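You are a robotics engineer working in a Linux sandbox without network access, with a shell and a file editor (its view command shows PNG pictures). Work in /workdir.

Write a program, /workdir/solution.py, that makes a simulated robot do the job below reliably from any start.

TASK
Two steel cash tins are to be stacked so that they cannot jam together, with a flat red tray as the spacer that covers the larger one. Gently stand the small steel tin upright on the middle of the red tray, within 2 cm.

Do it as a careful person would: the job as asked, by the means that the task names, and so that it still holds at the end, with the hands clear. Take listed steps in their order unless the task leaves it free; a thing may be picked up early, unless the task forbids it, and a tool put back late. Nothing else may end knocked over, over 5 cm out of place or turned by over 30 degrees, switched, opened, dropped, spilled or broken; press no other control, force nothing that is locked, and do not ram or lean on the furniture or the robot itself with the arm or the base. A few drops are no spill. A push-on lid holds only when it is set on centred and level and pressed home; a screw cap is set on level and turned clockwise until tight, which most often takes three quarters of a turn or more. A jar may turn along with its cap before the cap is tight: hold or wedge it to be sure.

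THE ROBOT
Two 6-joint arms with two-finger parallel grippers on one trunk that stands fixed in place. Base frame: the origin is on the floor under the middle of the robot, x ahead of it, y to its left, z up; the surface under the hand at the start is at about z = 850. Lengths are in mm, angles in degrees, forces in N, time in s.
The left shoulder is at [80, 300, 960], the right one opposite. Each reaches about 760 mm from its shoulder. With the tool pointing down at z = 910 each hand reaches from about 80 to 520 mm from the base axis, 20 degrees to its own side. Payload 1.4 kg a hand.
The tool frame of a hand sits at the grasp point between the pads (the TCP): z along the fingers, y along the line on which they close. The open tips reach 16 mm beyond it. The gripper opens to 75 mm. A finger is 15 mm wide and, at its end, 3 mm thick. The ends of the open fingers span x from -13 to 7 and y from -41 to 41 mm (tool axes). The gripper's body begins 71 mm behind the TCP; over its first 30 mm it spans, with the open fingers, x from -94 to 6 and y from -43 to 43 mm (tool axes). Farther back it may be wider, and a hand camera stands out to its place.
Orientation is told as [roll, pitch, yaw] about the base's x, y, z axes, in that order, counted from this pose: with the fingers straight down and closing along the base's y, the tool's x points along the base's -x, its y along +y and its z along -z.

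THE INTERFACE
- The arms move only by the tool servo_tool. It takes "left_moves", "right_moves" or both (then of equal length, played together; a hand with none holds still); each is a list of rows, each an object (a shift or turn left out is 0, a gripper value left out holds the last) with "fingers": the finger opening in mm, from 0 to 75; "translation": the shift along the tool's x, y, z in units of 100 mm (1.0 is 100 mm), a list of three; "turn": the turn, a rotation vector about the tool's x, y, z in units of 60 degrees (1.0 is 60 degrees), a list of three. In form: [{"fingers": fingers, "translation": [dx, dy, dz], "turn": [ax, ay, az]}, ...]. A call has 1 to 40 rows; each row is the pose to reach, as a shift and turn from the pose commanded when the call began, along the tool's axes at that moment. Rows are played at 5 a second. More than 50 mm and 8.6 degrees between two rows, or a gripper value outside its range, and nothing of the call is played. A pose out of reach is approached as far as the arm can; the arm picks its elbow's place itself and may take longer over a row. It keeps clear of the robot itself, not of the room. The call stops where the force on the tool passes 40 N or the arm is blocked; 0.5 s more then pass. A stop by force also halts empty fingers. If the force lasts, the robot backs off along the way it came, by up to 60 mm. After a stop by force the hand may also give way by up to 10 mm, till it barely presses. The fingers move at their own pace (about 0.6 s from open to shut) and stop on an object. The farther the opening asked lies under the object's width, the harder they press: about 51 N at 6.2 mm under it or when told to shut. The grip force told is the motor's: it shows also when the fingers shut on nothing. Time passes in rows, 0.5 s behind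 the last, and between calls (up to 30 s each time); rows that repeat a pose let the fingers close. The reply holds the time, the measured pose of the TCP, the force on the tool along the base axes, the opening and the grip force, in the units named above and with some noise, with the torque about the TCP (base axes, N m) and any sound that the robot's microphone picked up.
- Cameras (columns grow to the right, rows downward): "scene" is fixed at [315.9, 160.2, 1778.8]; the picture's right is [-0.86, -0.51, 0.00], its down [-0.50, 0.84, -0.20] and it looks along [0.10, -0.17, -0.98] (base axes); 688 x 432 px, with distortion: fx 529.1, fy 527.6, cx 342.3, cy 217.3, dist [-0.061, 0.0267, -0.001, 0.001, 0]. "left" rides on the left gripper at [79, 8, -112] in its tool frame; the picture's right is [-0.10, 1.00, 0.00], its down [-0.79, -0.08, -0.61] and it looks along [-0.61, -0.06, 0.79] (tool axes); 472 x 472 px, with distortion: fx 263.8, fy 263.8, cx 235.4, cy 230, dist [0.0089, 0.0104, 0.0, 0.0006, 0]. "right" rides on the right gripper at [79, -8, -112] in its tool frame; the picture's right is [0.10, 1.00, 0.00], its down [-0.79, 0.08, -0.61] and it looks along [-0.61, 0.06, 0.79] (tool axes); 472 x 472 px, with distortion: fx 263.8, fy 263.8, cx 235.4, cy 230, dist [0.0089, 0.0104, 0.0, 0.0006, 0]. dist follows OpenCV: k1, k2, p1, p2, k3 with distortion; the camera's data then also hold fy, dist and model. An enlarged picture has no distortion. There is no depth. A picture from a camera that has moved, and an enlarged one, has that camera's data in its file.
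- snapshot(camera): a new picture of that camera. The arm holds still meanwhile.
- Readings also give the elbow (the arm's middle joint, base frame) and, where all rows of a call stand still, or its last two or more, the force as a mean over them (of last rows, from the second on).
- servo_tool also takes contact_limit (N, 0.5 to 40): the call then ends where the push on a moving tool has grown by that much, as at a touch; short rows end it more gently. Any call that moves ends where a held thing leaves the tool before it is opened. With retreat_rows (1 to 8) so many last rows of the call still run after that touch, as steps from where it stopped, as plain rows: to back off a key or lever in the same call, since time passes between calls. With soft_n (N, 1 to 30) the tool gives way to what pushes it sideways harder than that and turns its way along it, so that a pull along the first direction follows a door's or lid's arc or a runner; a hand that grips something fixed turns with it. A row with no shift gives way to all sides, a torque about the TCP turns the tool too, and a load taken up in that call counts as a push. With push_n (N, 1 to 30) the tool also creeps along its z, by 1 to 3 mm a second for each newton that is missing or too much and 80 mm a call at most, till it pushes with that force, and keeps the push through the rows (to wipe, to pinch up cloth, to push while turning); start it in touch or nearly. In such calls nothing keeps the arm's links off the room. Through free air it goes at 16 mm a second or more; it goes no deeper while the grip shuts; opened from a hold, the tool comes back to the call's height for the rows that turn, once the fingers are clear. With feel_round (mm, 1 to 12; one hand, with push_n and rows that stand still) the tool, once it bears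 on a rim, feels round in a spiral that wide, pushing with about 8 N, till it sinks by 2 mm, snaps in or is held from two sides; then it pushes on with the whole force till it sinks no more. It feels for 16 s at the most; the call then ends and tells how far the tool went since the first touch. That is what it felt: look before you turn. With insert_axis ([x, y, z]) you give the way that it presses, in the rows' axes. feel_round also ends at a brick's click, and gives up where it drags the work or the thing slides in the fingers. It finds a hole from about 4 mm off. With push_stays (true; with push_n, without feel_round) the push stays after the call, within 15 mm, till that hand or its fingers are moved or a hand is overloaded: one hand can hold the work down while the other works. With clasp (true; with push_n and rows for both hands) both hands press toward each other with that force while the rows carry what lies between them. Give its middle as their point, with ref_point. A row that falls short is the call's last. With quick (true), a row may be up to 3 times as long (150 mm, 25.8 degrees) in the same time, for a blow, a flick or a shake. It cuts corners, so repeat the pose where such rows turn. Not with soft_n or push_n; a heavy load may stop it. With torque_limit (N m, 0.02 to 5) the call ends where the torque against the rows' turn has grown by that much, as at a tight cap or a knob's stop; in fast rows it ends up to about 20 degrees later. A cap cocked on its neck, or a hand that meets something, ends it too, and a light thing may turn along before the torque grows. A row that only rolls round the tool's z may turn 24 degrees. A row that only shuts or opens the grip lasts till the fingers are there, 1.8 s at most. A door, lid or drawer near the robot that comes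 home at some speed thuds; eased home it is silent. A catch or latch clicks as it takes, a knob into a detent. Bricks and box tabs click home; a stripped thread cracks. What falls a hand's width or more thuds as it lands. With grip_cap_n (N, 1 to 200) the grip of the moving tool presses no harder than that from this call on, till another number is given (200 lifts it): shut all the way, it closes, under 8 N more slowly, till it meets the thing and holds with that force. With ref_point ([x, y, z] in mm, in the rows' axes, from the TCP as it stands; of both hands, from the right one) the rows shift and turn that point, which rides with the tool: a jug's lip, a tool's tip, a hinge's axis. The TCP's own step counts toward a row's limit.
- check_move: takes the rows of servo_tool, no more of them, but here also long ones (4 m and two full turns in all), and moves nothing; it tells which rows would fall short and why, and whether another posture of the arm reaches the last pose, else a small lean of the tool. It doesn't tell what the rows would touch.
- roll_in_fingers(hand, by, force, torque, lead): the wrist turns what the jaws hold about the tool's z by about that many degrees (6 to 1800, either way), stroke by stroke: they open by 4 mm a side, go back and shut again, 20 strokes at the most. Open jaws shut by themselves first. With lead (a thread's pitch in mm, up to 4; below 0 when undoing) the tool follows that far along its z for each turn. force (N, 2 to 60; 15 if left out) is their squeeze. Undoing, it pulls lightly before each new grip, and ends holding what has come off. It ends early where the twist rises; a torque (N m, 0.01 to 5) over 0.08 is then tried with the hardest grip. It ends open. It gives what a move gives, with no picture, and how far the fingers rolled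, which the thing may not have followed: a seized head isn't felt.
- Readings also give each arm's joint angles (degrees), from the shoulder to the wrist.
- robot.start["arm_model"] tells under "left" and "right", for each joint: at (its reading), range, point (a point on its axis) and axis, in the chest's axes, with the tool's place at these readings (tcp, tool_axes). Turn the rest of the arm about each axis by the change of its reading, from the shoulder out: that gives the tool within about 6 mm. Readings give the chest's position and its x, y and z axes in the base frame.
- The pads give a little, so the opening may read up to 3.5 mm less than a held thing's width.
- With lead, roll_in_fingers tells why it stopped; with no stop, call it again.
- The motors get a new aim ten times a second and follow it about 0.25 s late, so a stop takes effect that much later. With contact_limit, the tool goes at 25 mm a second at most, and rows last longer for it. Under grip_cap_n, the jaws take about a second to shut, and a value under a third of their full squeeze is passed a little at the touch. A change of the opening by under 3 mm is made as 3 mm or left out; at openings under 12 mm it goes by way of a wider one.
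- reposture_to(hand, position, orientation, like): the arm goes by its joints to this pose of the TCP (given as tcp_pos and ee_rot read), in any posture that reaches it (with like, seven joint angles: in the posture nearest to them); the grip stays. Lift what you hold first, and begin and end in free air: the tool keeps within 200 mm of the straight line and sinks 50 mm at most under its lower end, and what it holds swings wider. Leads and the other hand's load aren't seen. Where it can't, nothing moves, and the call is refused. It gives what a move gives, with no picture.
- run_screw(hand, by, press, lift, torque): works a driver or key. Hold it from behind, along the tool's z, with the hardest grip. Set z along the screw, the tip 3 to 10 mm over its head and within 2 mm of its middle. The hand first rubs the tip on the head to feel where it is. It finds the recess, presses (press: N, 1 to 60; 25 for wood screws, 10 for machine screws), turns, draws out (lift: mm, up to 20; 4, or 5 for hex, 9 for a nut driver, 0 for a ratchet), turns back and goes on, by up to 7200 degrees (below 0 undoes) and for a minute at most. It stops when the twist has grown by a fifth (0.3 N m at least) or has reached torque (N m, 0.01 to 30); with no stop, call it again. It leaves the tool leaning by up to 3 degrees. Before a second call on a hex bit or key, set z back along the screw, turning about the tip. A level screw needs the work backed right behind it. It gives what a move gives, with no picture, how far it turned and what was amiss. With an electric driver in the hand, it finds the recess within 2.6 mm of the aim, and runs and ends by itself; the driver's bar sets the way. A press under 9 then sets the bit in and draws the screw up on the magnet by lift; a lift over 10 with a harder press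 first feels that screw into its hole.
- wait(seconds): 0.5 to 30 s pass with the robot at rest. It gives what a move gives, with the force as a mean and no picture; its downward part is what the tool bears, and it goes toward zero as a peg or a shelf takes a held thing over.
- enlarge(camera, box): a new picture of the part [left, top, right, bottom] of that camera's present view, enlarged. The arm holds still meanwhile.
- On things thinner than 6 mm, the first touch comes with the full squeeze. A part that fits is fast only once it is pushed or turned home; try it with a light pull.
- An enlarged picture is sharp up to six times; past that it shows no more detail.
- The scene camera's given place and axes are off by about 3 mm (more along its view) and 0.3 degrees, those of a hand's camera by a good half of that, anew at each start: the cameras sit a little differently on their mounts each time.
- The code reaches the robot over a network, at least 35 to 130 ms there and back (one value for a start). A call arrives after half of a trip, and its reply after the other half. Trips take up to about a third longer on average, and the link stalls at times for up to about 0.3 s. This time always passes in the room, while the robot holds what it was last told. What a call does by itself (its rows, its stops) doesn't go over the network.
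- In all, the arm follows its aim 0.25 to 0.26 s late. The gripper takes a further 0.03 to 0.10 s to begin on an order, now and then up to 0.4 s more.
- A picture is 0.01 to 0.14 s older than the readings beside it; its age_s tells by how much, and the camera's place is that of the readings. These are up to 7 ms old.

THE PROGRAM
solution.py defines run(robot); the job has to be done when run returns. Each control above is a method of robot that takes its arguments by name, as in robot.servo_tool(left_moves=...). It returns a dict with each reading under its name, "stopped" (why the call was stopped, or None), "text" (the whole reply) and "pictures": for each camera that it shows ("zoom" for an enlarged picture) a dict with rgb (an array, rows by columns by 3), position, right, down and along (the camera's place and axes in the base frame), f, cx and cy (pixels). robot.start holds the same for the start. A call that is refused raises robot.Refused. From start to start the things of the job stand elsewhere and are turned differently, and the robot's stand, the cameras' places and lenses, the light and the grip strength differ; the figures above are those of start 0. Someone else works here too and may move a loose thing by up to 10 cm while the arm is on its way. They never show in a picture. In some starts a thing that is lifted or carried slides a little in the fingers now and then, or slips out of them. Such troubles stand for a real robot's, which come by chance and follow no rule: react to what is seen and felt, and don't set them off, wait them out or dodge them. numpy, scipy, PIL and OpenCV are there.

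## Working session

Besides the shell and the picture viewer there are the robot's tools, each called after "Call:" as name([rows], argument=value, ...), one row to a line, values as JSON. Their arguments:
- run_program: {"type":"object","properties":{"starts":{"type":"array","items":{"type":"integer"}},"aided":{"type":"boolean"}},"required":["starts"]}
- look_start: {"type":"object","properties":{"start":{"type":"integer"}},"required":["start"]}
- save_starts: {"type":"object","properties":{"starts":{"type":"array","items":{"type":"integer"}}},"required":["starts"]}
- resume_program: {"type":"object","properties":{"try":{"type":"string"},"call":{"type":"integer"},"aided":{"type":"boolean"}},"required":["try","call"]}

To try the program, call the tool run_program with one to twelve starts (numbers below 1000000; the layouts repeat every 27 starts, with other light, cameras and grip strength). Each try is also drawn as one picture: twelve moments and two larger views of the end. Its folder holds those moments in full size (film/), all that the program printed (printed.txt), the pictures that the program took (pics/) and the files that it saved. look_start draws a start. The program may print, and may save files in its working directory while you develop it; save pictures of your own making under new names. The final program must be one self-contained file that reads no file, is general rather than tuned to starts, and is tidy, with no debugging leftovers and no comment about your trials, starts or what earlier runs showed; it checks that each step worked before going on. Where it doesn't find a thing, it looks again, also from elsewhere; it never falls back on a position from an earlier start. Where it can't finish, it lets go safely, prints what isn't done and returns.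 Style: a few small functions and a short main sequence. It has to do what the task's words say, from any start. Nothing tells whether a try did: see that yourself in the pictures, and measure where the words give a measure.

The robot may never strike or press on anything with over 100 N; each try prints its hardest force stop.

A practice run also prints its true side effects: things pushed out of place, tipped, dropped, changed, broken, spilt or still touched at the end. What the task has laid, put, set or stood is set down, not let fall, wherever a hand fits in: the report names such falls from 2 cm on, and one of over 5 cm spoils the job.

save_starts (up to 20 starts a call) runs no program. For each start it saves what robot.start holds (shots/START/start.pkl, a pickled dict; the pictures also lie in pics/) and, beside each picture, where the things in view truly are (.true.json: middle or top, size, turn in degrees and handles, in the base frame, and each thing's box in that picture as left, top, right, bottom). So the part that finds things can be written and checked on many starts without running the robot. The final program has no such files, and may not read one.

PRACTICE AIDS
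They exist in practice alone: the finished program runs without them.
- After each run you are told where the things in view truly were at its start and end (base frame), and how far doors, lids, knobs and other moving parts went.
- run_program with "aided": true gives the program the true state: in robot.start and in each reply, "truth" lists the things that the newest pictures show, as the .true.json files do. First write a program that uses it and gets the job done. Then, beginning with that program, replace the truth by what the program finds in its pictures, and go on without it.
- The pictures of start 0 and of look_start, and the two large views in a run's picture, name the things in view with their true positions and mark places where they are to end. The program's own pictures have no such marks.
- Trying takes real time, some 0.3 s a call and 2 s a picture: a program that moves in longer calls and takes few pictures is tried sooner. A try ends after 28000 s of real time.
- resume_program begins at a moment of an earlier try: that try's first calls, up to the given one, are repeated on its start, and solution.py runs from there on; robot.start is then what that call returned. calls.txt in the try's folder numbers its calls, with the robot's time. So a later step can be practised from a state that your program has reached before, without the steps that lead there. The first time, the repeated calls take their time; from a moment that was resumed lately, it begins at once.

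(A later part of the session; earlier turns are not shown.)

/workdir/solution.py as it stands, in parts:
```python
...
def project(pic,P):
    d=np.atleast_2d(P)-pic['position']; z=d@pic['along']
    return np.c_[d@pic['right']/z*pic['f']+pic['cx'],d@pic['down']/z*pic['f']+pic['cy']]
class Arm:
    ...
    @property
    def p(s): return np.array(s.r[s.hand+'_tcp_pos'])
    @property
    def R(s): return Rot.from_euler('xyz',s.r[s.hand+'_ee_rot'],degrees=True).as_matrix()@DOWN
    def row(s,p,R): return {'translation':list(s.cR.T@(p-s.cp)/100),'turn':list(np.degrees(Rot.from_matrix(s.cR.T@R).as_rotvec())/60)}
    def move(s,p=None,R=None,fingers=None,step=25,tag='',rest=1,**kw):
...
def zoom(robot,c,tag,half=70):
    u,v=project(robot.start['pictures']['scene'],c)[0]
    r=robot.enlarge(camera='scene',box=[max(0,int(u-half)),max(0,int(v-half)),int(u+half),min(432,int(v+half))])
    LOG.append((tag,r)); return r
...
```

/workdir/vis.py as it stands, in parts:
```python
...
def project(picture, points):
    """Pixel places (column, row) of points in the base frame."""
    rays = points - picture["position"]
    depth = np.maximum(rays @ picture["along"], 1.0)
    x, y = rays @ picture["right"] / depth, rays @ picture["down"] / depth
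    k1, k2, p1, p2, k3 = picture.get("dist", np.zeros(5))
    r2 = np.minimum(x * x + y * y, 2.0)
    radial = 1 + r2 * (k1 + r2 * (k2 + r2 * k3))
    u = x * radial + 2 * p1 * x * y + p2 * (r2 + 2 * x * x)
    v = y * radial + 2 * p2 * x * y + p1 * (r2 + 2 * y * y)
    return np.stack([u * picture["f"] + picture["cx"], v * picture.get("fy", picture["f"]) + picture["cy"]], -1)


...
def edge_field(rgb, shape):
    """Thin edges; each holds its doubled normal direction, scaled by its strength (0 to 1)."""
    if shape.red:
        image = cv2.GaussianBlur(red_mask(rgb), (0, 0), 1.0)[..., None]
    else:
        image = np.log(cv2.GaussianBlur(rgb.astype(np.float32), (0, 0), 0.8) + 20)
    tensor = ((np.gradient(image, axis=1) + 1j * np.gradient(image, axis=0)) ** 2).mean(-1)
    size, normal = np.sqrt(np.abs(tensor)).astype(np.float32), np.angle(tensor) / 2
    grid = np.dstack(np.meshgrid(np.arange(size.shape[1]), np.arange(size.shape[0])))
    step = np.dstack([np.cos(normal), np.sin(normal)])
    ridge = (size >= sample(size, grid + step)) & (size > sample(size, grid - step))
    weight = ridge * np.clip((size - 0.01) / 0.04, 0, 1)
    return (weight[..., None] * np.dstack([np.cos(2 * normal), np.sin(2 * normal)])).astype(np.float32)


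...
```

```bash
cd /workdir && cp solution.py explore4.py && cat > main.py <<'E'
"""Stand the small steel tin upright on the middle of the red tray.

The scene camera finds the tin and the tray. One hand pinches a side wall of the tin, its own
camera guiding it, and lowers the tin until the tray takes it. The scene camera checks the result.
A thing's frame lies in the middle of its foot. Lengths are in mm, angles in degrees.
"""
from collections import namedtuple
from itertools import product

import cv2
import numpy as np
from numpy.linalg import inv, norm
from scipy.spatial.transform import Rotation

Thing = namedtuple("Thing", "name length width height corner red frame")
TIN = Thing("tin", 68.0, 84.0, 34.0, 6.0, False, None)
TRAY = Thing("tray", 160.0, 110.0, 12.0, 12.0, True, None)
COUNTER_Z = 850.0
TRAY_Z = COUNTER_Z + 34.0
TRAY_WALL = 4.0
AREA = (300.0, 780.0, -460.0, 460.0)  # x and y ranges that are searched
CELL = 2.0
UP = np.array([0.0, 0.0, 1.0])

TILT = 45.0  # of the fingers, forward from straight down
GRIP_DEPTH = 4.0  # of the grasp point under the tin's rim
OPENING = 32.0
STAND_OFF = (-70, 0, 80)
ATTEMPTS = 6

# Expected errors of a guess: three shifts, then three turns, in the base axes.
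ON_PLANE = np.array([5, 5, 0.5, 0.2, 0.2, 3])
ROUGH = np.array([6, 8, 6, 3, 3, 3])
CLOSE = np.array([3, 4, 2.5, 1.2, 1.2, 1.2])
IN_HAND = np.array([3, 3, 3, 3, 4, 2])


class Setback(Exception):
    """A step did not work."""


# ---------------------------------------------------------------- geometry

def pose(position=(0, 0, 0), yaw=0.0, pitch=0.0, roll=0.0):
    frame = np.eye(4)
    frame[:3, :3] = Rotation.from_euler("xyz", [roll, pitch, yaw], degrees=True).as_matrix()
    frame[:3, 3] = position
    return frame


def apply(frame, points):
    return np.asarray(points, float) @ frame[:3, :3].T + frame[:3, 3]


def yaw_of(frame):
    return np.degrees(np.arctan2(frame[1, 0], frame[0, 0]))


def difference(start, end):
    """The shift and the rotation vector from one frame to another, in the first one's axes."""
    change = inv(start) @ end
    return change[:3, 3], Rotation.from_matrix(change[:3, :3]).as_rotvec(degrees=True)


def shifted(frame, shift):
    return pose(shift) @ frame


def facings(thing):
    """The same thing in each frame whose x axis runs along a wall and away from the robot."""
    for quarters in range(4):
        frame = thing.frame @ pose(yaw=90 * quarters)
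        length, width = (thing.width, thing.length) if quarters % 2 else (thing.length, thing.width)
        if abs(yaw_of(frame)) < 65:
            yield thing._replace(length=length, width=width, frame=frame)


def ring(thing):
    """Points round a thing's foot and their outward normals, as a list of four sides."""
    sides = []
    for k in range(4):
        out, half = np.roll([thing.length / 2, thing.width / 2], k)
        along = np.linspace(thing.corner - half, half - thing.corner, int(half / 2.5))
        points = [[out, t, 0] for t in along] + [[out - 0.29 * thing.corner, half - 0.29 * thing.corner, 0]]
        normals = [[1, 0, 0]] * len(along) + [[0.707, 0.707, 0]]
        sides.append(np.hstack([apply(pose(yaw=90 * k), points), apply(pose(yaw=90 * k), normals)]))
    return sides


def corners(thing):
    unit = np.array(list(product((-0.5, 0.5), (-0.5, 0.5), (0, 1))))
    return apply(thing.frame, unit * [thing.length, thing.width, thing.height])


def outside(thing, points):
    """How far points lie outside a thing's footprint; below 0 inside it."""
    local = apply(inv(thing.frame), points)[..., :2]
    return np.max(np.abs(local) - [thing.length / 2, thing.width / 2], -1)


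# ---------------------------------------------------------------- vision

def project(picture, points):
    """Pixel places (column, row) of points in the base frame."""
    rays = points - picture["position"]
    depth = np.maximum(rays @ picture["along"], 1.0)
    x, y = rays @ picture["right"] / depth, rays @ picture["down"] / depth
    k1, k2, p1, p2, k3 = picture.get("dist", np.zeros(5))
    r2 = np.minimum(x * x + y * y, 2.0)
    radial = 1 + r2 * (k1 + r2 * (k2 + r2 * k3))
    u = x * radial + 2 * p1 * x * y + p2 * (r2 + 2 * x * x)
    v = y * radial + 2 * p2 * x * y + p1 * (r2 + 2 * y * y)
    return np.stack([u * picture["f"] + picture["cx"], v * picture.get("fy", picture["f"]) + picture["cy"]], -1)


def sample(image, pixels):
    pixels = pixels.astype(np.float32)
    return cv2.remap(image, pixels[..., 0], pixels[..., 1], cv2.INTER_LINEAR)


def red_mask(rgb):
    """1 on the large red patches of a picture, with their holes filled."""
    r, g, b = np.moveaxis(cv2.GaussianBlur(rgb.astype(np.float32), (0, 0), 0.8), -1, 0)
    red = np.uint8(r - g - 1.5 * np.abs(g - b) > 0.2 * (r + 25))
    patches = cv2.findContours(red, cv2.RETR_EXTERNAL, cv2.CHAIN_APPROX_SIMPLE)[0]
    areas = [cv2.contourArea(patch) for patch in patches]
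    large = [patch for patch, area in zip(patches, areas) if area > 0.1 * max(areas)]
    return cv2.drawContours(np.zeros(red.shape, np.float32), large, -1, 1, cv2.FILLED)


def edge_field(rgb, thing):
    """Thin edges; each holds its doubled normal direction, scaled by its strength (0 to 1)."""
    if thing.red:
        image = cv2.GaussianBlur(red_mask(rgb), (0, 0), 1.0)[..., None]
    else:
        image = np.log(cv2.GaussianBlur(rgb.astype(np.float32), (0, 0), 0.8) + 20)
    tensor = ((np.gradient(image, axis=1) + 1j * np.gradient(image, axis=0)) ** 2).mean(-1)
    size, normal = np.sqrt(np.abs(tensor)).astype(np.float32), np.angle(tensor) / 2
    grid = np.dstack(np.meshgrid(np.arange(size.shape[1]), np.arange(size.shape[0])))
    step = np.dstack([np.cos(normal), np.sin(normal)])
    ridge = (size >= sample(size, grid + step)) & (size > sample(size, grid - step))
    weight = ridge * np.clip((size - 0.01) / 0.04, 0, 1)
    return (weight[..., None] * np.dstack([np.cos(2 * normal), np.sin(2 * normal)])).astype(np.float32)


def spread(field, blur):
    return cv2.GaussianBlur(field, (0, 0), blur) * np.float32(blur * 2.5)


def outline(thing, eye, bevel=0.5):
    """The edges seen from eye, in the thing's own frame: points, directions, and which are the far rim."""
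    foot, normals = np.hsplit(np.vstack(ring(thing)), 2)
    along = np.cross(UP, normals)
    facing = np.sum((eye - foot) * normals, 1) > 0
    top = ~facing if thing.red else np.ones_like(facing)
    inset = foot - bevel * normals
    points = [inset[top] + (thing.height - bevel) * UP, inset[facing] + bevel * UP]
    directions = [along[top], along[facing]]
    if eye[2] < norm(eye[:2]):
        bearing = np.angle((foot - eye)[:, :2] @ [1, 1j] / -(eye[:2] @ [1, 1j]))
        heights = np.arange(5, thing.height - 3, 4)[:, None]
        for flank in (bearing.argmin(), bearing.argmax()):
            points.append(foot[flank] + heights * UP)
            directions.append(np.ones_like(heights) * UP)
    return np.vstack(points), np.vstack(directions), np.flatnonzero(~facing[top])


def fit(picture, thing, sigma, pivot, hidden=None):
    """The frame near the thing's whose outline lies best on the picture's edges, and how well (0 to 1).

    The turns of sigma are about pivot; hidden holds the corners of what stands in front.
    """
    visible = np.ones(picture["rgb"].shape[:2], np.float32)
    if hidden is not None:
        hull = cv2.convexHull(project(picture, hidden).astype(np.int32))
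        visible = cv2.erode(cv2.fillConvexPoly(visible, hull, 0), np.ones((7, 7)))
    field = edge_field(picture["rgb"], thing) * visible[..., None]

    def frames_of(trials):
        change = np.tile(np.eye(4), (len(trials), 1, 1))
        change[:, :3, :3] = Rotation.from_rotvec((trials * sigma)[:, 3:], degrees=True).as_matrix()
        change[:, :3, 3] = pivot + (trials * sigma)[:, :3] - change[:, :3, :3] @ pivot
        return change @ thing.frame

    def match(frames, edges):
        eyes = inv(frames)[:, :3] @ np.append(picture["position"], 1)
        points, directions, far_rim = outline(thing, eyes[0])
        turns = frames[:, :3, :3].transpose(0, 2, 1)
        placed = points @ turns + frames[:, None, :3, 3]
        pixels = project(picture, placed)
        tangent = (project(picture, placed + directions @ turns) - pixels) @ [1, 1j]
        agreement = np.clip(-(sample(edges, pixels) @ [1, 1j] * np.exp(-2j * np.angle(tangent))).real, 0, 1)
        # Seen edge on, the far rim would count the near one's edge again.
        agreement[:, far_rim] *= np.clip((eyes[:, 2:] - thing.height) / 8, 0.5, 1)
        weights = np.sqrt(np.abs(tangent[0])) * sample(visible, pixels[:1])[0]
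        return agreement @ weights / max(weights.sum(), 30)

    rng = np.random.default_rng(0)
    trials = np.vstack([np.zeros(6), rng.normal(size=(4000, 6)) * 1.3])
    for blur in (8, 6, 4.5, 3.2, 2.3, 1.7, 1.3):
        edges = spread(field, blur)
        for _ in range(4):
            merit = match(frames_of(trials), edges) - 0.004 * np.sum(trials ** 2, 1)
            best = trials[np.argsort(-merit)[:80]]
            parents = best[rng.integers(len(best), size=(3, 600))]
            trials = np.vstack([best, parents[0] + 0.6 * (parents[1] - parents[2])])
    found = frames_of(best[:10].mean(0)[None])
    return found[0], match(found, edges)[0]


def candidates(picture, thing, z, count=3):
    """Level frames at height z where the picture shows all four sides of the thing's rim, best first."""
    x, y = np.meshgrid(np.arange(*AREA[:2], CELL), np.arange(*AREA[2:], CELL))
    top_view = sample(picture["rgb"], project(picture, np.dstack([x, y, np.full_like(x, z + thing.height)])))
    edges = spread(edge_field(top_view, thing), 1.3) @ [1, 1j]
    yaws, half = np.arange(-90, 90, 5), int(max(thing.length, thing.width) * 0.7 / CELL)
    scores = np.ones((len(yaws), *x.shape), np.float32)
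    for (score, yaw), (k, side) in product(zip(scores, yaws), enumerate(ring(thing))):
        columns, rows = np.rint(apply(pose(yaw=yaw), side[:, :3])[:, :2] / CELL + half).astype(int).T
        kernel = np.zeros((2 * half + 1, 2 * half + 1), np.float32)
        kernel[rows, columns] = 1 / len(side)
        across = np.clip((edges * np.exp(-2j * np.radians(yaw + 90 * k))).real, 0, 1).astype(np.float32)
        score *= 0.1 + cv2.filter2D(across, -1, kernel, borderType=cv2.BORDER_CONSTANT)
    for _ in range(count):
        k, row, column = np.unravel_index(scores.argmax(), scores.shape)
        place = x[row, column], y[row, column], z
        yield pose(place, yaws[k])
        scores[:, np.hypot(x - place[0], y - place[1]) < 40] = 0


def close_up(robot, camera, picture, point):
    """An enlarged picture that shows about 240 mm round a point."""
    half = 120 * picture["f"] / norm(point - picture["position"])
    size = np.array(picture["rgb"].shape[1::-1])
    middle = np.clip(project(picture, point), half, size - half)
    box = np.clip([middle - half, middle + half], 0, size)
    return robot.enlarge(camera=camera, box=[int(edge) for edge in box.flat])["pictures"]["zoom"]


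def find(robot, camera, picture, thing, heights):
    """The thing as a close-up confirms it, standing at the height that heights gives for its place."""
    for frame in candidates(picture, thing, heights(None)):
        ray = frame[:3, 3] + thing.height * UP - picture["position"]
        frame = shifted(frame, ray / ray[2] * (heights(frame[:3, 3]) - frame[2, 3]))
        zoom = close_up(robot, camera, picture, frame[:3, 3])
        frame, score = fit(zoom, thing._replace(frame=frame), ON_PLANE, frame[:3, 3])
        if score > 0.45:
            return thing._replace(frame=frame)
    return None


def survey(robot, arms):
    """The tin and the tray: from the scene camera, again with the arms aside, then from each hand."""
    tin = tray = None
    for view in ("as it is", "arms aside", *arms):
        camera = view.hand if view in arms else "scene"
        if view == "arms aside":
            for arm in arms:
                arm.park()
        elif view in arms:
            view.go(pose((330, view.side * 130, 1000), pitch=180))
        picture = robot.snapshot(camera=camera)["pictures"][camera]
        tray = tray or find(robot, camera, picture, TRAY, lambda place: TRAY_Z)
        on_tray = lambda place: place is not None and tray and outside(tray, place) < 0
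        tin = tin or find(robot, camera, picture, TIN, lambda place: TRAY_Z + TRAY_WALL if on_tray(place) else COUNTER_Z)
        if view in arms:
            view.park()
        if tin and tray:
            return tin, tray
    raise Setback(f"the {'tray' if tin else 'tin'} is not to be seen")


# ---------------------------------------------------------------- the arms

class Arm:
    """One arm. Its pose is the reading, turned by the lean that its camera has measured."""

    def __init__(self, robot, hand):
        self.robot, self.hand, self.side = robot, hand, 1 if hand == "left" else -1
        self.reply, self.lean, self.holding = robot.start, np.eye(4), False

    def reading(self, lean=np.eye(4)):
        roll, pitch, yaw = self.reply[self.hand + "_ee_rot"]
        return pose(self.reply[self.hand + "_tcp_pos"]) @ lean @ pose((0, 0, 0), yaw, pitch, roll) @ pose(pitch=180)

    @property
    def tool(self):
        return self.reading(self.lean)

    @property
    def width(self):
        return self.reply[self.hand + "_width"]

    def row(self, target, part=1.0):
        shift, turn = difference(self.tool, target)
        return {"translation": (part * shift / 100).tolist(), "turn": (part * turn / 60).tolist()}

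    def play(self, rows):
        self.reply = self.robot.servo_tool(**{self.hand + "_moves": rows})
        if self.holding and self.width < 0.7:
            self.holding = False
            raise Setback("the tin is not in the fingers")
        if self.reply["stopped"]:
            raise Setback(self.reply["stopped"])

    def move(self, target, pace=20):
        """One straight move, at pace mm a row."""
        shift, turn = difference(self.tool, target)
        count = int(np.clip(np.ceil(max(norm(shift) / pace, norm(turn) / 5)), 1, 39))
        self.play([self.row(target, min(k / count, 1)) for k in range(1, count + 2)])

    def go(self, target, pace=20, within=5):
        """Move until the readings are at the target: the soft joints fall short of each move."""
        for _ in range(5):
            shift, turn = difference(self.tool, target)
            if norm(shift) < within and norm(turn) < within / 2:
                return
            self.move(target, pace)
        if norm(difference(self.tool, target)[0]) > within + 10:
            raise Setback(f"the {self.hand} hand does not get there")

    def fingers(self, *openings):
        self.play([{"fingers": opening} for opening in openings])

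    def reaches(self, targets):
        reply = self.robot.check_move(**{self.hand + "_moves": [self.row(target) for target in targets]})
        return f"{self.hand} hand would fall short" not in reply

    def look(self):
        return self.robot.snapshot(camera=self.hand)["pictures"][self.hand]

    def see(self, picture, thing, sigma, hidden=None):
        """The thing where this hand's picture shows it, which has to be near where it is expected."""
        to_reading = self.reading() @ inv(self.tool)
        hidden = hidden and apply(to_reading, corners(hidden))
        guess = thing._replace(frame=to_reading @ thing.frame)
        frame, score = fit(picture, guess, sigma, self.tool[:3, 3], hidden)
        if score < 0.45 or norm((frame - guess.frame)[:3, 3]) > 5 * sigma[1]:
            raise Setback(f"the {thing.name} is not where it was expected")
        return thing._replace(frame=inv(to_reading) @ frame)

    def level(self, thing):
        """Learn the hand's lean from a thing that stands level; gives the thing with the lean taken out."""
        before, upright = self.tool, np.eye(4)
        upright[:3, :3] = Rotation.from_rotvec(np.cross(thing.frame[:3, 2], UP)).as_matrix()
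        self.lean = upright @ self.lean
        return thing._replace(frame=self.tool @ inv(before) @ thing.frame)

    def park(self):
        """Up first, then back to the arm's own side."""
        rise = np.clip(975 - self.tool[2, 3], 0, None)
        self.go(shifted(self.tool, rise * UP), pace=12, within=20)
        self.go(pose((310, self.side * 330, 1000), pitch=180 - TILT), pace=30, within=30)


# ---------------------------------------------------------------- the job

def choose_grip(arms, tin, tray):
    """The arm, the grip in the tin's frame and the facings of tin and tray that reach best."""
    options = []
    for arm, side, tin_facing, tray_facing in product(arms, (1, -1), facings(tin), facings(tray)):
        wall = side * (tin_facing.width / 2 - 1.5)
        grip = pose((0, wall, TIN.height - GRIP_DEPTH), pitch=180 - TILT)
        frames = tin_facing.frame, tray_facing.frame
        stretch = max(norm(apply(frame, [-100, wall, 0])[:2] - [80, arm.side * 300]) for frame in frames)
        finger_and_camera = apply(tin_facing.frame, [[10, wall + side * OPENING / 2, 0], [-125, wall, 0]])
        crowding = np.clip([20, 45] - outside(tray, finger_and_camera), 0, 30).sum()
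        cost = stretch + 10 * crowding + sum(abs(yaw_of(frame)) for frame in frames)
        options.append((cost, arm, grip, tin_facing, tray_facing))
    for _, arm, grip, tin, tray in sorted(options, key=lambda option: option[0]):
        offsets = STAND_OFF, (12, 0, 0), (0, 0, 60)
        if arm.reaches([thing.frame @ pose(offset) @ grip for thing in (tin, tray) for offset in offsets]):
            return arm, grip, tin, tray
    raise Setback("no hand reaches both the tin and the tray")


def pick_up(arm, tin, grip):
    """Home in on the tin's wall and pinch it; gives the tin as the hand last saw it."""
    arm.go(shifted(arm.tool, np.clip(960 - arm.tool[2, 3], 0, None) * UP), within=20)
    arm.fingers(OPENING)
    sigma = ROUGH
    for offset, pace, within in ((STAND_OFF, 25, 20), ((-10, 0, 42), 15, 5), ((0, 0, 0), 8, 3.5)):
        for _ in range(3):
            arm.go(tin.frame @ pose(offset) @ grip, pace, within / 2)
            tin = arm.level(arm.see(arm.look(), tin, sigma))
            if norm(difference(arm.tool, tin.frame @ pose(offset) @ grip)[0]) < within:
                break
        sigma = CLOSE if within < 10 else ROUGH
    arm.fingers(20, 12, 12, 0, 0)
    if arm.width < 0.7:
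        raise Setback("the fingers missed the tin's wall")
    arm.holding = True
    return tin


def line_up(arm, tin, held, tray):
    """Carry the tin to just over the tray's middle; gives the tool's pose for standing it there."""
    sigma = ROUGH
    for offset, pace, within in (((-45, 0, 35), 18, 6), ((0, 0, 20), 10, 2.5)):
        for _ in range(3):
            arm.go(tray.frame @ pose(offset) @ inv(held), pace, max(within / 2, 2))
            picture = arm.look()
            seen = arm.see(picture, tin._replace(frame=arm.tool @ held), IN_HAND)
            held = inv(arm.tool) @ seen.frame
            tray = arm.level(arm.see(picture, tray, sigma, hidden=seen))
            shift, turn = difference(arm.tool @ held, tray.frame @ pose(offset))
            if norm(shift * [0.5, 1, 0.5]) < within and norm(turn) < 4:
                break
        sigma = CLOSE / [1, 1, 2, 2, 2, 2]
    return tray.frame @ pose(TRAY_WALL * UP) @ inv(held)


def set_down(arm, resting):
    """Lower in small steps until the hand stops following at the resting height, then let go."""
    lag = 0.0
    while lag < 5 or arm.tool[2, 3] > resting[2, 3] + 4:
        if lag > 35:
            raise Setback("the tin does not come down")
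        before = arm.tool[2, 3]
        step = np.clip((before - resting[2, 3]) / 3, 3, 6)
        arm.move(shifted(arm.tool, -step * UP), pace=3)
        sunk = before - arm.tool[2, 3]
        lag = lag + step - sunk if sunk < 1.5 else 0.0
    arm.holding = False
    arm.fingers(12, 26, 26)


def move_tin(arms, tin, tray):
    arm, grip, tin, tray = choose_grip(arms, tin, tray)
    try:
        seen = pick_up(arm, tin, grip)
        start = arm.tool
        held = inv(start) @ seen.frame
        tray = tray._replace(frame=shifted(tray.frame, (seen.frame - tin.frame)[:3, 3]))
        lifted = shifted(start, (tray.frame[2, 3] + 35 - seen.frame[2, 3]) * UP)
        arm.go(lifted, pace=10)
        set_down(arm, line_up(arm, seen, held, tray))
    finally:
        if arm.holding:
            arm.go(lifted)
            set_down(arm, start)
        arm.fingers(OPENING)
        arm.park()


def stands_on_middle(tin, tray):
    offset = apply(inv(tray.frame), tin.frame[:3, 3])
    return norm(offset[:2]) < 12 and outside(tray, corners(tin)).max() < -TRAY_WALL


def run(robot):
    arms = [Arm(robot, "left"), Arm(robot, "right")]
    for attempts_left in range(ATTEMPTS, -1, -1):
        try:
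            tin, tray = survey(robot, arms)
            if stands_on_middle(tin, tray):
                print("Done: the tin stands on the middle of the tray.")
                return
            if attempts_left:
                move_tin(arms, tin, tray)
        except (Setback, robot.Refused) as reason:
            print(f"Setback: {reason}.")
    print("Not done: the tin does not stand on the middle of the tray.")
E
cat > dev.py <<'E'


# ---- development log
import pickle as _pk, traceback as _tb, sys as _sys
np.set_printoptions(precision=1, suppress=True, linewidth=200)
_LOG = []
_TXT = []
def _say(*a): _TXT.append(' '.join(str(x) for x in a))
def _eul(M): return Rotation.from_matrix(M[:3, :3]).as_euler('xyz', degrees=True)
def _caller():
    f = _sys._getframe(2); names = []
    while f and len(names) < 6:
        if not f.f_code.co_name.startswith(('_', '<')): names.append(f.f_code.co_name)
        f = f.f_back
    return '<'.join(n for n in names if n not in ('play', 'run', 'move_tin'))[:34]
def _true(r):
    out = []
    for t in r.get('truth') or []:
        if (t['name'] == 'cash tin' and t['size'][0] < 90) or t['name'] == 'cash tray':
            out.append(f"{t['name'][5:]} {t['centre']} y{t['yaw']} t{t['tilt']}")
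    return ' '.join(out)
class _Spy:
    def __init__(s, robot): s.r = robot; s.start = robot.start; s.Refused = robot.Refused; s.n = 0
    def __getattr__(s, name):
        def call(**kw):
            s.n += 1
            r = getattr(s.r, name)(**kw)
            if name == 'servo_tool':
                h = 'left' if 'left_moves' in kw else 'right'; last = kw[h + '_moves'][-1]
                _say(s.n, _caller(), h[0], 'n', len(kw[h + '_moves']), 'd %.0f' % (100 * norm(last.get('translation', [0]))), 'r %.1f' % (60 * norm(last.get('turn', [0]))),
                     r[h + '_tcp_pos'], r[h + '_ee_rot'], 'F', np.round(r[h + '_force']).astype(int), 'w', r[h + '_width'], 't', r['time'], r['stopped'] or '',
                     *[l for l in r['text'].split('\n') if not l.startswith(('left', 'right', 'time', 'chest'))])
            elif name == 'check_move': _say(s.n, 'check', r['text'][:150].replace('\n', ' '))
            else: _say(s.n, name, kw, _true(r))
            return r
        return call
_fit = fit
def fit(picture, thing, sigma, pivot, hidden=None):
    frame, score = _fit(picture, thing, sigma, pivot, hidden)
    _LOG.append((picture, tuple(thing), sigma, pivot, hidden, frame, score, len(_TXT)))
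    _say('    fit', thing.name, '%.2f' % score, frame[:3, 3], _eul(frame), 'moved', (frame - thing.frame)[:3, 3])
    return frame, score
_go = Arm.go
def _go2(self, target, *a, **k):
    _go(self, target, *a, **k)
    _say('    go left', target[:3, 3] - self.tool[:3, 3], difference(self.tool, target)[1])
Arm.go = _go2
_sd = set_down
def set_down(arm, resting, *a):
    _say('    resting', resting[:3, 3]); return _sd(arm, resting, *a)
_print = print
def print(*a):
    _say('PRINT', *a); _print(*a)
_run = run
def run(robot):
    try: _run(_Spy(robot))
    except Exception: _say(_tb.format_exc()); raise
    finally:
        _pk.dump(_LOG, open('log.pkl', 'wb')); open('log.txt', 'w').write('\n'.join(_TXT) + '\n')
E
cat main.py dev.py > solution.py && python -c "import solution"
```

```text
(no output)
```

Call:
run_program(starts=[1,26], aided=true)

```text
start 1: the program ran to its end; ended at 50 s after 43 calls; force stops 0; side effects: none; picture: runs/005_start1/film.png
truly, at the start (base frame, mm): cash tin middle [510.0, 10.0, 867.0], turned -90.0 degrees; cash tray middle [550.0, 200.0, 890.0], turned 0.0 degrees; cash tin middle [550.0, 200.0, 867.0], turned -90.0 degrees; hand vacuum middle [620.0, -259.0, 926.0], turned -85.0 degrees; dusters drawer middle [530.0, 236.0, 695.0], slid to 0.0 (shut 0.0, open 336.0); humidifier dial middle [665.0, 385.0, 900.0], turned to 0.0 degrees (shut 0.0, open 120.0); coin middle [526.0, 36.0, 855.0], turned -136.0 degrees; coin middle [526.0, -16.0, 855.0], turned -118.0 degrees; coin middle [526.0, 10.0, 855.0], turned 8.0 degrees; kitchen scale tare button middle [714.0, 95.0, 869.0], slid to -0.0 (shut 0.0, open 2.0); humidifier middle [770.0, 420.0, 945.0], turned -90.0 degrees; bin bags drawer middle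 [530.0, 236.0, 515.0], slid to 0.0 (shut 0.0, open 336.0); humidifier lid middle [763.0, 420.0, 1048.0], turned to -0.0 degrees (shut 0.0, open 100.0); kitchen scale middle [800.0, 150.0, 859.0], turned -90.0 degrees; filling jug middle [707.0, 592.0, 920.0], turned 110.0 degrees; cleaners cupboard door middle [406.0, -269.0, 448.0], turned to 0.0 degrees (shut 0.0, open 100.0)
truly, at the end (base frame, mm): cash tin middle [559.0, 198.0, 905.0], turned -90.0 degrees; cash tray middle [550.0, 200.0, 890.0], turned 0.0 degrees; hand vacuum middle [620.0, -259.0, 926.0], turned -85.0 degrees; coin middle [575.0, 224.0, 893.0], turned -136.0 degrees; coin middle [575.0, 198.0, 893.0], turned 8.0 degrees; coin middle [575.0, 171.0, 893.0], turned -119.0 degrees; humidifier dial middle [665.0, 385.0, 900.0], turned to 0.0 degrees (shut 0.0, open 120.0); dusters drawer middle [530.0, 236.0, 695.0], slid to 0.0 (shut 0.0, open 336.0); cleaners cupboard door middle [406.0, -269.0, 448.0], turned to 0.0 degrees (shut 0.0, open 100.0)
truly, parts that move: dusters drawer slides from 0 (shut) to 336 (open) mm: 0 at the start, 0 to 0 on the way, 0 at the end; humidifier dial turns from 0 (shut) to 120 (open) degrees: 0 at the start, 0 to 0 on the way, 0 at the end; kitchen scale tare button slides from 0 (shut) to 2 (open) mm: -0 at the start, -0 to -0 on the way, -0 at the end; bin bags drawer slides from 0 (shut) to 336 (open) mm: 0 at the start, 0 to 0 on the way, 0 at the end; humidifier lid turns from 0 (shut) to 100 (open) degrees: -0 at the start, -0 to -0 on the way, -0 at the end; cleaners cupboard door turns from 0 (shut) to 100 (open) degrees: 0 at the start, 0 to 0 on the way, 0 at the end
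Done: the tin stands on the middle of the tray.

start 26: the program ran to its end; ended at 70 s after 60 calls; force stops 0; side effects: none; picture: runs/005_start26/film.png
truly, at the start (base frame, mm): cash tin middle [460.0, -140.0, 867.0], turned -90.0 degrees; cash tray middle [500.0, 50.0, 890.0], turned 0.0 degrees; coin middle [476.0, -166.0, 855.0], turned -118.0 degrees; coin middle [476.0, -140.0, 855.0], turned 8.0 degrees; coin middle [476.0, -114.0, 855.0], turned -136.0 degrees; humidifier dial middle [615.0, 235.0, 900.0], turned to 0.0 degrees (shut 0.0, open 120.0); hand vacuum middle [570.0, -409.0, 926.0], turned -85.0 degrees; cash tin middle [500.0, 50.0, 867.0], turned -90.0 degrees; filling jug middle [657.0, 442.0, 920.0], turned 110.0 degrees; humidifier middle [720.0, 270.0, 945.0], turned -90.0 degrees; humidifier lid middle [713.0, 270.0, 1048.0], turned to -0.0 degrees (shut 0.0, open 100.0); kitchen scale tare button middle [664.0, -55.0, 869.0], slid to -0.0 (shut 0.0, open 2.0); room shampoo bottle middle [830.0, -350.0, 924.0], turned -90.0 degrees; shampoo stock bottle middle [830.0, -230.0, 949.0], turned -90.0 degrees; bottle cap middle [830.0, -350.0, 989.0], turned -90.0 degrees
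truly, at the end (base frame, mm): cash tin middle [505.0, 47.0, 905.0], turned -93.0 degrees; cash tray middle [500.0, 43.0, 890.0], turned -2.0 degrees; humidifier dial middle [615.0, 235.0, 900.0], turned to 0.0 degrees (shut 0.0, open 120.0); coin middle [520.0, 73.0, 893.0], turned -134.0 degrees; cash tin middle [500.0, 50.0, 867.0], turned -90.0 degrees; coin middle [521.0, 46.0, 893.0], turned 8.0 degrees; dusters drawer middle [480.0, 86.0, 695.0], slid to 0.0 (shut 0.0, open 336.0); filling jug middle [657.0, 442.0, 920.0], turned 110.0 degrees; coin middle [520.0, 20.0, 893.0], turned -121.0 degrees; hand vacuum middle [570.0, -409.0, 926.0], turned -85.0 degrees; hand vacuum power button middle [577.0, -489.0, 1002.0], slid to -0.0 (shut 0.0, open 2.0); humidifier middle [720.0, 270.0, 945.0], turned -90.0 degrees; humidifier lid middle [713.0, 270.0, 1048.0], turned to -0.0 degrees (shut 0.0, open 100.0); kitchen scale tare button middle [664.0, -55.0, 869.0], slid to -0.0 (shut 0.0, open 2.0)
truly, parts that move: humidifier dial turns from 0 (shut) to 120 (open) degrees: 0 at the start, 0 to 0 on the way, 0 at the end; humidifier lid turns from 0 (shut) to 100 (open) degrees: -0 at the start, -0 to -0 on the way, -0 at the end; kitchen scale tare button slides from 0 (shut) to 2 (open) mm: -0 at the start, -0 to -0 on the way, -0 at the end; dusters drawer slides from 0 (shut) to 336 (open) mm: 0 at the start, 0 to 0 on the way, 0 at the end; hand vacuum power button slides from 0 (shut) to 2 (open) mm: -0 at the start, -0 to -0 on the way, -0 at the end
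Done: the tin stands on the middle of the tray.
```

```bash
cd /workdir && cat runs/005_start26/log.txt | cut -c1-190
```

```text
1 snapshot {'camera': 'scene'} tin [460.0, -140.0, 867.0] y-90.0 t0 tray [500.0, 50.0, 890.0] y0.0 t0
2 enlarge {'camera': 'scene', 'box': [205, 178, 325, 299]} tin [460.0, -140.0, 867.0] y-90.0 t0 tray [500.0, 50.0, 890.0] y0.0 t0
    fit tray 0.64 [498.1  48.3 884.6] [-0.1 -0.1 -0.2] moved [0.1 0.3 0.6]
3 enlarge {'camera': 'scene', 'box': [239, 99, 351, 211]} tin [460.0, -140.0, 867.0] y-90.0 t0 tray [500.0, 50.0, 890.0] y0.0 t0
    fit tin 0.77 [ 457.1 -141.1  850.4] [ 0.  -0.1  0.4] moved [-0.9 -3.1  0.4]
4 check every row is in reach
5 move<go<pick_up r n 5 d 76 r 0.0 [396.9, -300.1, 954.5] [-0.4, 0.6, 0.6] F [ 0  0 -2] w 75.0 t 3.8 
    go left [1.8 0.7 5.5] [ 0.  -0.9  0. ]
6 fingers<pick_up r n 1 d 0 r 0.0 [397.1, -300.1, 954.9] [-0.3, 0.5, 0.6] F [ 0  1 -2] w 32.1 t 5.3 
7 move<go<pick_up r n 11 d 118 r 45.6 [389.0, -181.3, 964.4] [-0.6, -45.2, 0.9] F [3 0 1] w 32.1 t 8.1 
    go left [-1.8 -0.9 -4.1] [-0.3  0.1  0.4]
8 snapshot {'camera': 'right'} tin [460.0, -140.0, 867.0] y-90.0 t0 tray [500.0, 50.0, 890.0] y0.0 t0
    fit tin 0.78 [ 472.3 -129.   871.4] [ 3.6 -3.1 -1.1] moved [15.3 12.1 20.9]
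9 move<go<pick_up r n 6 d 73 r 5.1 [454.0, -174.8, 940.9] [5.6, -48.4, -5.1] F [-4 -1 -1] w 32.1 t 10.3 
10 move<go<pick_up r n 2 d 5 r 0.5 [456.3, -173.8, 936.3] [5.3, -48.1, -4.9] F [-4  0 -1] w 32.1 t 11.4 
    go left [-0.  -1.4 -0.4] [-0.   0.1  0. ]
11 snapshot {'camera': 'right'} tin [460.0, -140.0, 867.0] y-90.0 t0 tray [500.0, 50.0, 890.0] y0.0 t0
    fit tin 0.74 [ 470.8 -130.   866. ] [ 3.6 -3.8  0.3] moved [-0.1  0.6 -1.2]
12 move<go<pick_up r n 7 d 45 r 1.5 [473.2, -171.9, 897.9] [6.1, -49.1, -4.3] F [-2  0  1] w 32.1 t 13.8 
13 move<go<pick_up r n 3 d 9 r 0.7 [468.2, -173.8, 891.0] [5.6, -48.5, -3.7] F [1 2 0] w 32.1 t 15.0 
14 move<go<pick_up r n 2 d 3 r 0.2 [466.2, -174.9, 889.1] [5.4, -48.2, -3.5] F [3 2 0] w 32.1 t 16.0 
15 move<go<pick_up r n 2 d 3 r 0.4 [465.6, -175.2, 889.6] [5.4, -48.2, -3.6] F [ 4  2 -2] w 32.1 t 17.0 
16 move<go<pick_up r n 2 d 3 r 0.4 [465.8, -176.1, 892.9] [5.5, -48.8, -3.3] F [ 3  2 -2] w 32.1 t 18.1 
    go left [ 0.6  1.  -0.4] [0.2 0.1 0.2]
17 snapshot {'camera': 'right'} tin [460.0, -140.0, 867.0] y-90.0 t0 tray [500.0, 50.0, 890.0] y0.0 t0
    fit tin 0.68 [ 466.4 -132.1  867.7] [ 3.7 -4.3 -1. ] moved [-1.6  0.6  2.4]
18 fingers<pick_up r n 5 d 0 r 0.0 [465.8, -176.2, 892.7] [5.5, -48.8, -3.3] F [2 2 0] w 2.1 t 20.3 
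19 move<go r n 8 d 69 r 0.0 [455.3, -181.3, 954.0] [4.7, -47.8, -2.7] F [ 0  0 -3] w 2.1 t 22.5 
20 move<go r n 3 d 14 r 1.1 [465.4, -177.7, 971.0] [5.9, -49.6, -3.5] F [-4 -2 -3] w 2.1 t 23.7 
21 move<go r n 2 d 9 r 0.8 [466.3, -176.5, 962.5] [5.4, -48.8, -3.1] F [-2  0  0] w 2.1 t 24.7 
    go left [-0.5  0.3 -0.6] [ 0.1 -0.   0.1]
22 move<go<line_up r n 12 d 190 r 0.5 [465.7, 13.1, 975.8] [4.9, -49.2, -2.1] F [-3 -5 -3] w 2.1 t 27.7 
23 move<go<line_up r n 2 d 14 r 0.4 [464.4, 15.8, 967.1] [5.5, -49.3, -2.6] F [0 0 1] w 2.1 t 28.7 
24 move<go<line_up r n 2 d 6 r 0.4 [461.8, 13.4, 957.8] [5.0, -48.7, -2.8] F [1 0 1] w 2.1 t 29.7 
25 move<go<line_up r n 2 d 4 r 0.5 [462.4, 12.7, 957.8] [4.9, -48.7, -2.5] F [ 1  2 -1] w 2.1 t 30.7 
26 move<go<line_up r n 2 d 4 r 0.4 [462.1, 13.0, 957.4] [4.9, -48.6, -2.2] F [ 3  3 -1] w 2.1 t 31.7 
    go left [0.1 0.5 4.5] [-0.1 -0.4  0.2]
27 snapshot {'camera': 'right'} tin [458.0, 39.0, 929.0] y-86.0 t2 tray [500.0, 50.0, 890.0] y0.0 t0
    fit tin 0.69 [460.3  55.1 932.1] [ 3.  -5.   1.2] moved [-1.7 -1.8 -0.1]
    fit tray 0.80 [508.   67.2 907.5] [ 5.7 -4.9 -2.3] moved [-1.7  8.1  1.9]
28 move<go<line_up r n 2 d 11 r 4.2 [457.6, 21.3, 964.4] [8.9, -48.4, -8.0] F [-2 -4 -3] w 2.1 t 33.5 
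29 move<go<line_up r n 2 d 4 r 0.4 [458.1, 21.8, 964.4] [9.3, -48.5, -8.4] F [-3 -4 -1] w 2.1 t 34.5 
30 move<go<line_up r n 2 d 4 r 0.4 [460.5, 23.7, 961.4] [9.0, -48.2, -8.3] F [-4 -4 -2] w 2.1 t 35.5 
    go left [-0.7 -1.  -0.4] [ 0.1 -0.1  0.1]
31 snapshot {'camera': 'right'} tin [460.0, 50.0, 935.0] y-90.0 t1 tray [500.0, 50.0, 890.0] y0.0 t0
    fit tin 0.69 [460.6  67.3 938.3] [ 5.9 -4.8 -1.2] moved [-0.3  0.3  0.2]
    fit tray 0.80 [503.1  67.1 907.1] [ 5.5 -3.6 -2.2] moved [-5.2 -0.5  0.4]
32 move<go<line_up r n 6 d 42 r 1.6 [501.8, 23.7, 953.1] [8.9, -47.5, -9.9] F [-5 -6 -2] w 2.1 t 38.1 
33 move<go<line_up r n 2 d 6 r 0.9 [502.4, 22.2, 949.1] [8.5, -47.4, -9.1] F [1 2 1] w 2.1 t 39.1 
34 move<go<line_up r n 2 d 3 r 0.4 [500.2, 20.1, 945.5] [7.7, -46.7, -8.5] F [-2  0 -1] w 2.1 t 40.1 
35 move<go<line_up r n 2 d 2 r 0.6 [500.3, 20.1, 945.8] [7.7, -46.8, -8.5] F [-2 -2 -2] w 2.1 t 41.1 
36 move<go<line_up r n 2 d 2 r 0.5 [500.1, 21.8, 942.4] [8.2, -46.9, -8.4] F [7 7 1] w 2.1 t 42.1 
    go left [ 0.5 -1.2  5.4] [ 0.3 -0.2  0.2]
37 snapshot {'camera': 'right'} tin [498.0, 49.0, 914.0] y-90.0 t1 tray [500.0, 50.0, 890.0] y0.0 t0
    fit tin 0.70 [500.4  64.  917.7] [ 5.9 -2.6 -1.8] moved [ 0.2 -1.2 -1.4]
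    fit tray 0.76 [502.7  64.9 904. ] [ 5.  -2.8 -2.2] moved [ 0.8 -0.4 -0.5]
38 move<go<line_up r n 2 d 7 r 1.0 [499.3, 18.6, 945.7] [6.7, -46.7, -7.6] F [-1  0 -2] w 2.1 t 43.8 
39 move<go<line_up r n 2 d 5 r 0.6 [502.7, 21.1, 954.8] [7.6, -47.6, -8.5] F [-2 -4 -3] w 2.1 t 44.9 
40 move<go<line_up r n 2 d 6 r 0.6 [502.1, 22.5, 954.6] [7.5, -47.5, -8.3] F [-4 -6 -2] w 2.1 t 45.9 
41 move<go<line_up r n 2 d 5 r 0.5 [502.3, 22.7, 951.7] [7.2, -47.5, -8.3] F [2 2 2] w 2.1 t 46.9 
42 move<go<line_up r n 2 d 3 r 0.4 [501.9, 22.5, 950.7] [7.0, -47.4, -8.1] F [-3 -3  0] w 2.1 t 47.9 
    go left [-0.6 -0.5 -1.4] [-0.   0.2 -0.1]
43 snapshot {'camera': 'right'} tin [502.0, 49.0, 924.0] y-91.0 t1 tray [500.0, 50.0, 890.0] y0.0 t0
    fit tin 0.68 [502.4  65.5 926.7] [ 4.8 -3.3 -2.4] moved [-0.4  1.1  1.4]
    fit tray 0.88 [505.6  67.6 903.7] [ 4.8 -2.8 -1.9] moved [ 2.4  1.9 -0.2]
    resting [504.5  22.7 931.4]
44 move<set_down<set_down r n 3 d 6 r 0.0 [502.3, 22.7, 946.9] [7.0, -47.4, -8.1] F [0 0 2] w 2.1 t 49.9 
45 move<set_down<set_down r n 3 d 5 r 0.0 [502.0, 23.0, 941.5] [7.0, -47.4, -8.1] F [ 1 -1  2] w 2.1 t 51.1 
46 move<set_down<set_down r n 3 d 3 r 0.0 [502.7, 23.5, 936.9] [6.8, -47.3, -8.0] F [0 1 1] w 2.1 t 52.3 
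47 move<set_down<set_down r n 3 d 3 r 0.0 [502.5, 23.4, 934.5] [6.8, -47.3, -8.0] F [0 0 2] w 2.1 t 53.5 
48 move<set_down<set_down r n 2 d 3 r 0.0 [502.5, 23.8, 932.6] [7.0, -47.4, -8.1] F [-1  0  1] w 2.1 t 54.5 
49 move<set_down<set_down r n 3 d 3 r 0.0 [503.8, 25.3, 931.7] [7.5, -47.6, -8.5] F [ 0 -2  2] w 2.1 t 55.7 
50 move<set_down<set_down r n 2 d 3 r 0.0 [504.8, 26.2, 931.2] [7.9, -47.9, -8.8] F [ 0 -1  2] w 2.1 t 56.7 
51 move<set_down<set_down r n 3 d 3 r 0.0 [505.1, 26.3, 931.0] [8.0, -47.9, -8.9] F [-2 -2  2] w 2.1 t 57.9 
52 fingers<set_down<set_down r n 3 d 0 r 0.0 [506.4, 27.3, 928.6] [8.3, -48.1, -9.1] F [0 0 2] w 26.1 t 59.5 
53 fingers r n 1 d 0 r 0.0 [506.8, 28.1, 927.7] [8.6, -48.3, -9.3] F [-2 -2  1] w 32.1 t 60.5 
54 move<go<park r n 5 d 47 r 0.0 [501.5, 22.3, 954.5] [5.9, -46.7, -7.3] F [ 0  1 -2] w 32.1 t 62.1 
55 move<go<park r n 3 d 22 r 2.4 [505.9, 26.3, 975.9] [8.5, -48.3, -9.2] F [ 0  0 -1] w 32.1 t 63.3 
    go left [ 0.9  1.8 -0.9] [-0.  -0.   0.1]
56 move<go<park r n 15 d 407 r 3.3 [313.3, -330.1, 966.4] [8.0, -48.9, -5.7] F [3 1 1] w 32.1 t 66.9 
57 move<go<park r n 3 d 34 r 1.3 [304.7, -330.2, 994.7] [7.6, -47.3, -5.5] F [-2  0 -5] w 32.1 t 68.1 
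    go left [5.3 0.2 5.3] [ 0.2 -0.4 -0.4]
58 snapshot {'camera': 'scene'} tin [505.0, 47.0, 905.0] y-93.0 t0 tray [500.0, 43.0, 890.0] y-2.0 t0
59 enlarge {'camera': 'scene', 'box': [205, 175, 326, 295]} tin [505.0, 47.0, 905.0] y-93.0 t0 tray [500.0, 43.0, 890.0] y-2.0 t0
    fit tray 0.57 [498.2  41.1 884.4] [ 0.1 -0.1 -2.3] moved [0.2 1.1 0.4]
60 enlarge {'camera': 'scene', 'box': [203, 178, 324, 300]} tin [505.0, 47.0, 905.0] y-93.0 t0 tray [500.0, 43.0, 890.0] y-2.0 t0
    fit tin 0.78 [503.2  45.7 887.9] [ 0.   0.  -3.5] moved [ 2.3 -3.6 -0.1]
PRINT Done: the tin stands on the middle of the tray.
```

```bash
cd /workdir && cat main.py > solution.py && cat >> solution.py <<'E'

def run(robot):
    np.set_printoptions(precision=1, suppress=True)
    out=open('log.txt','w')
    arm=Arm(robot,'left')
    arm.go(shifted(arm.tool,(0,0,80)),within=20)
    T=pose((500,100,970),pitch=135)
    arm.move(T)
    def watch(tag,p0):
        seq=[arm.tool[:3,3]-p0]
        for k in range(4):
            arm.reply=robot.wait(seconds=0.5 if k<3 else 2); seq.append(arm.tool[:3,3]-p0)
        print(tag,*seq,file=out)
    watch('arrive',T[:3,3])
    for d in [(0,0,-14),(0,0,-6),(0,0,-2),(0,0,2),(0,0,4),(0,0,4),(0,0,4),(0,0,4),(0,0,4),(0,0,-4),(0,0,-4),(0,0,-4),(0,0,-4),(0,4,0),(0,4,0),(0,4,0),(0,-4,0),(0,-4,0),(0,-4,0),(4,0,0),(4,0,0),(-4,0,0),(-4,0,0),(0,0,-30),(0,0,30),(0,0,0),(0,0,0)]:
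        p0=arm.tool[:3,3]; arm.move(shifted(arm.tool,d),pace=10); watch(str(d),p0)
    out.close()
E
```

```text
(no output)
```

Call:
run_program(starts=[26], aided=true)

```text
start 26: the program ran to its end; ended at 200 s after 141 calls; force stops 0; side effects: none; picture: runs/006_start26/film.png
truly, at the start (base frame, mm): cash tin middle [460.0, -140.0, 867.0], turned -90.0 degrees; cash tray middle [500.0, 50.0, 890.0], turned 0.0 degrees; coin middle [476.0, -166.0, 855.0], turned -118.0 degrees; coin middle [476.0, -140.0, 855.0], turned 8.0 degrees; coin middle [476.0, -114.0, 855.0], turned -136.0 degrees; humidifier dial middle [615.0, 235.0, 900.0], turned to 0.0 degrees (shut 0.0, open 120.0); hand vacuum middle [570.0, -409.0, 926.0], turned -85.0 degrees; cash tin middle [500.0, 50.0, 867.0], turned -90.0 degrees; filling jug middle [657.0, 442.0, 920.0], turned 110.0 degrees; humidifier middle [720.0, 270.0, 945.0], turned -90.0 degrees; humidifier lid middle [713.0, 270.0, 1048.0], turned to -0.0 degrees (shut 0.0, open 100.0); kitchen scale tare button middle [664.0, -55.0, 869.0], slid to -0.0 (shut 0.0, open 2.0); room shampoo bottle middle [830.0, -350.0, 924.0], turned -90.0 degrees; shampoo stock bottle middle [830.0, -230.0, 949.0], turned -90.0 degrees; bottle cap middle [830.0, -350.0, 989.0], turned -90.0 degrees
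truly, at the end (base frame, mm): cash tin middle [460.0, -140.0, 867.0], turned -90.0 degrees; cash tray middle [500.0, 50.0, 890.0], turned 0.0 degrees; cash tin middle [500.0, 50.0, 867.0], turned -90.0 degrees; coin middle [476.0, -166.0, 855.0], turned -118.0 degrees; humidifier dial middle [615.0, 235.0, 900.0], turned to 0.0 degrees (shut 0.0, open 120.0); coin middle [476.0, -140.0, 855.0], turned 8.0 degrees; coin middle [476.0, -114.0, 855.0], turned -136.0 degrees; hand vacuum middle [570.0, -409.0, 926.0], turned -85.0 degrees; kitchen scale tare button middle [664.0, -55.0, 869.0], slid to -0.0 (shut 0.0, open 2.0); humidifier middle [720.0, 270.0, 945.0], turned -90.0 degrees; kitchen scale middle [750.0, 0.0, 859.0], turned -90.0 degrees; humidifier lid middle [713.0, 270.0, 1048.0], turned to -0.0 degrees (shut 0.0, open 100.0); filling jug middle [657.0, 442.0, 920.0], turned 110.0 degrees; room shampoo bottle middle [830.0, -350.0, 924.0], turned -90.0 degrees; shampoo stock bottle middle [830.0, -230.0, 949.0], turned -90.0 degrees; bottle cap middle [830.0, -350.0, 989.0], turned -90.0 degrees
truly, parts that move: humidifier dial turns from 0 (shut) to 120 (open) degrees: 0 at the start, 0 to 0 on the way, 0 at the end; humidifier lid turns from 0 (shut) to 100 (open) degrees: -0 at the start, -0 to -0 on the way, -0 at the end; kitchen scale tare button slides from 0 (shut) to 2 (open) mm: -0 at the start, -0 to -0 on the way, -0 at the end
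```

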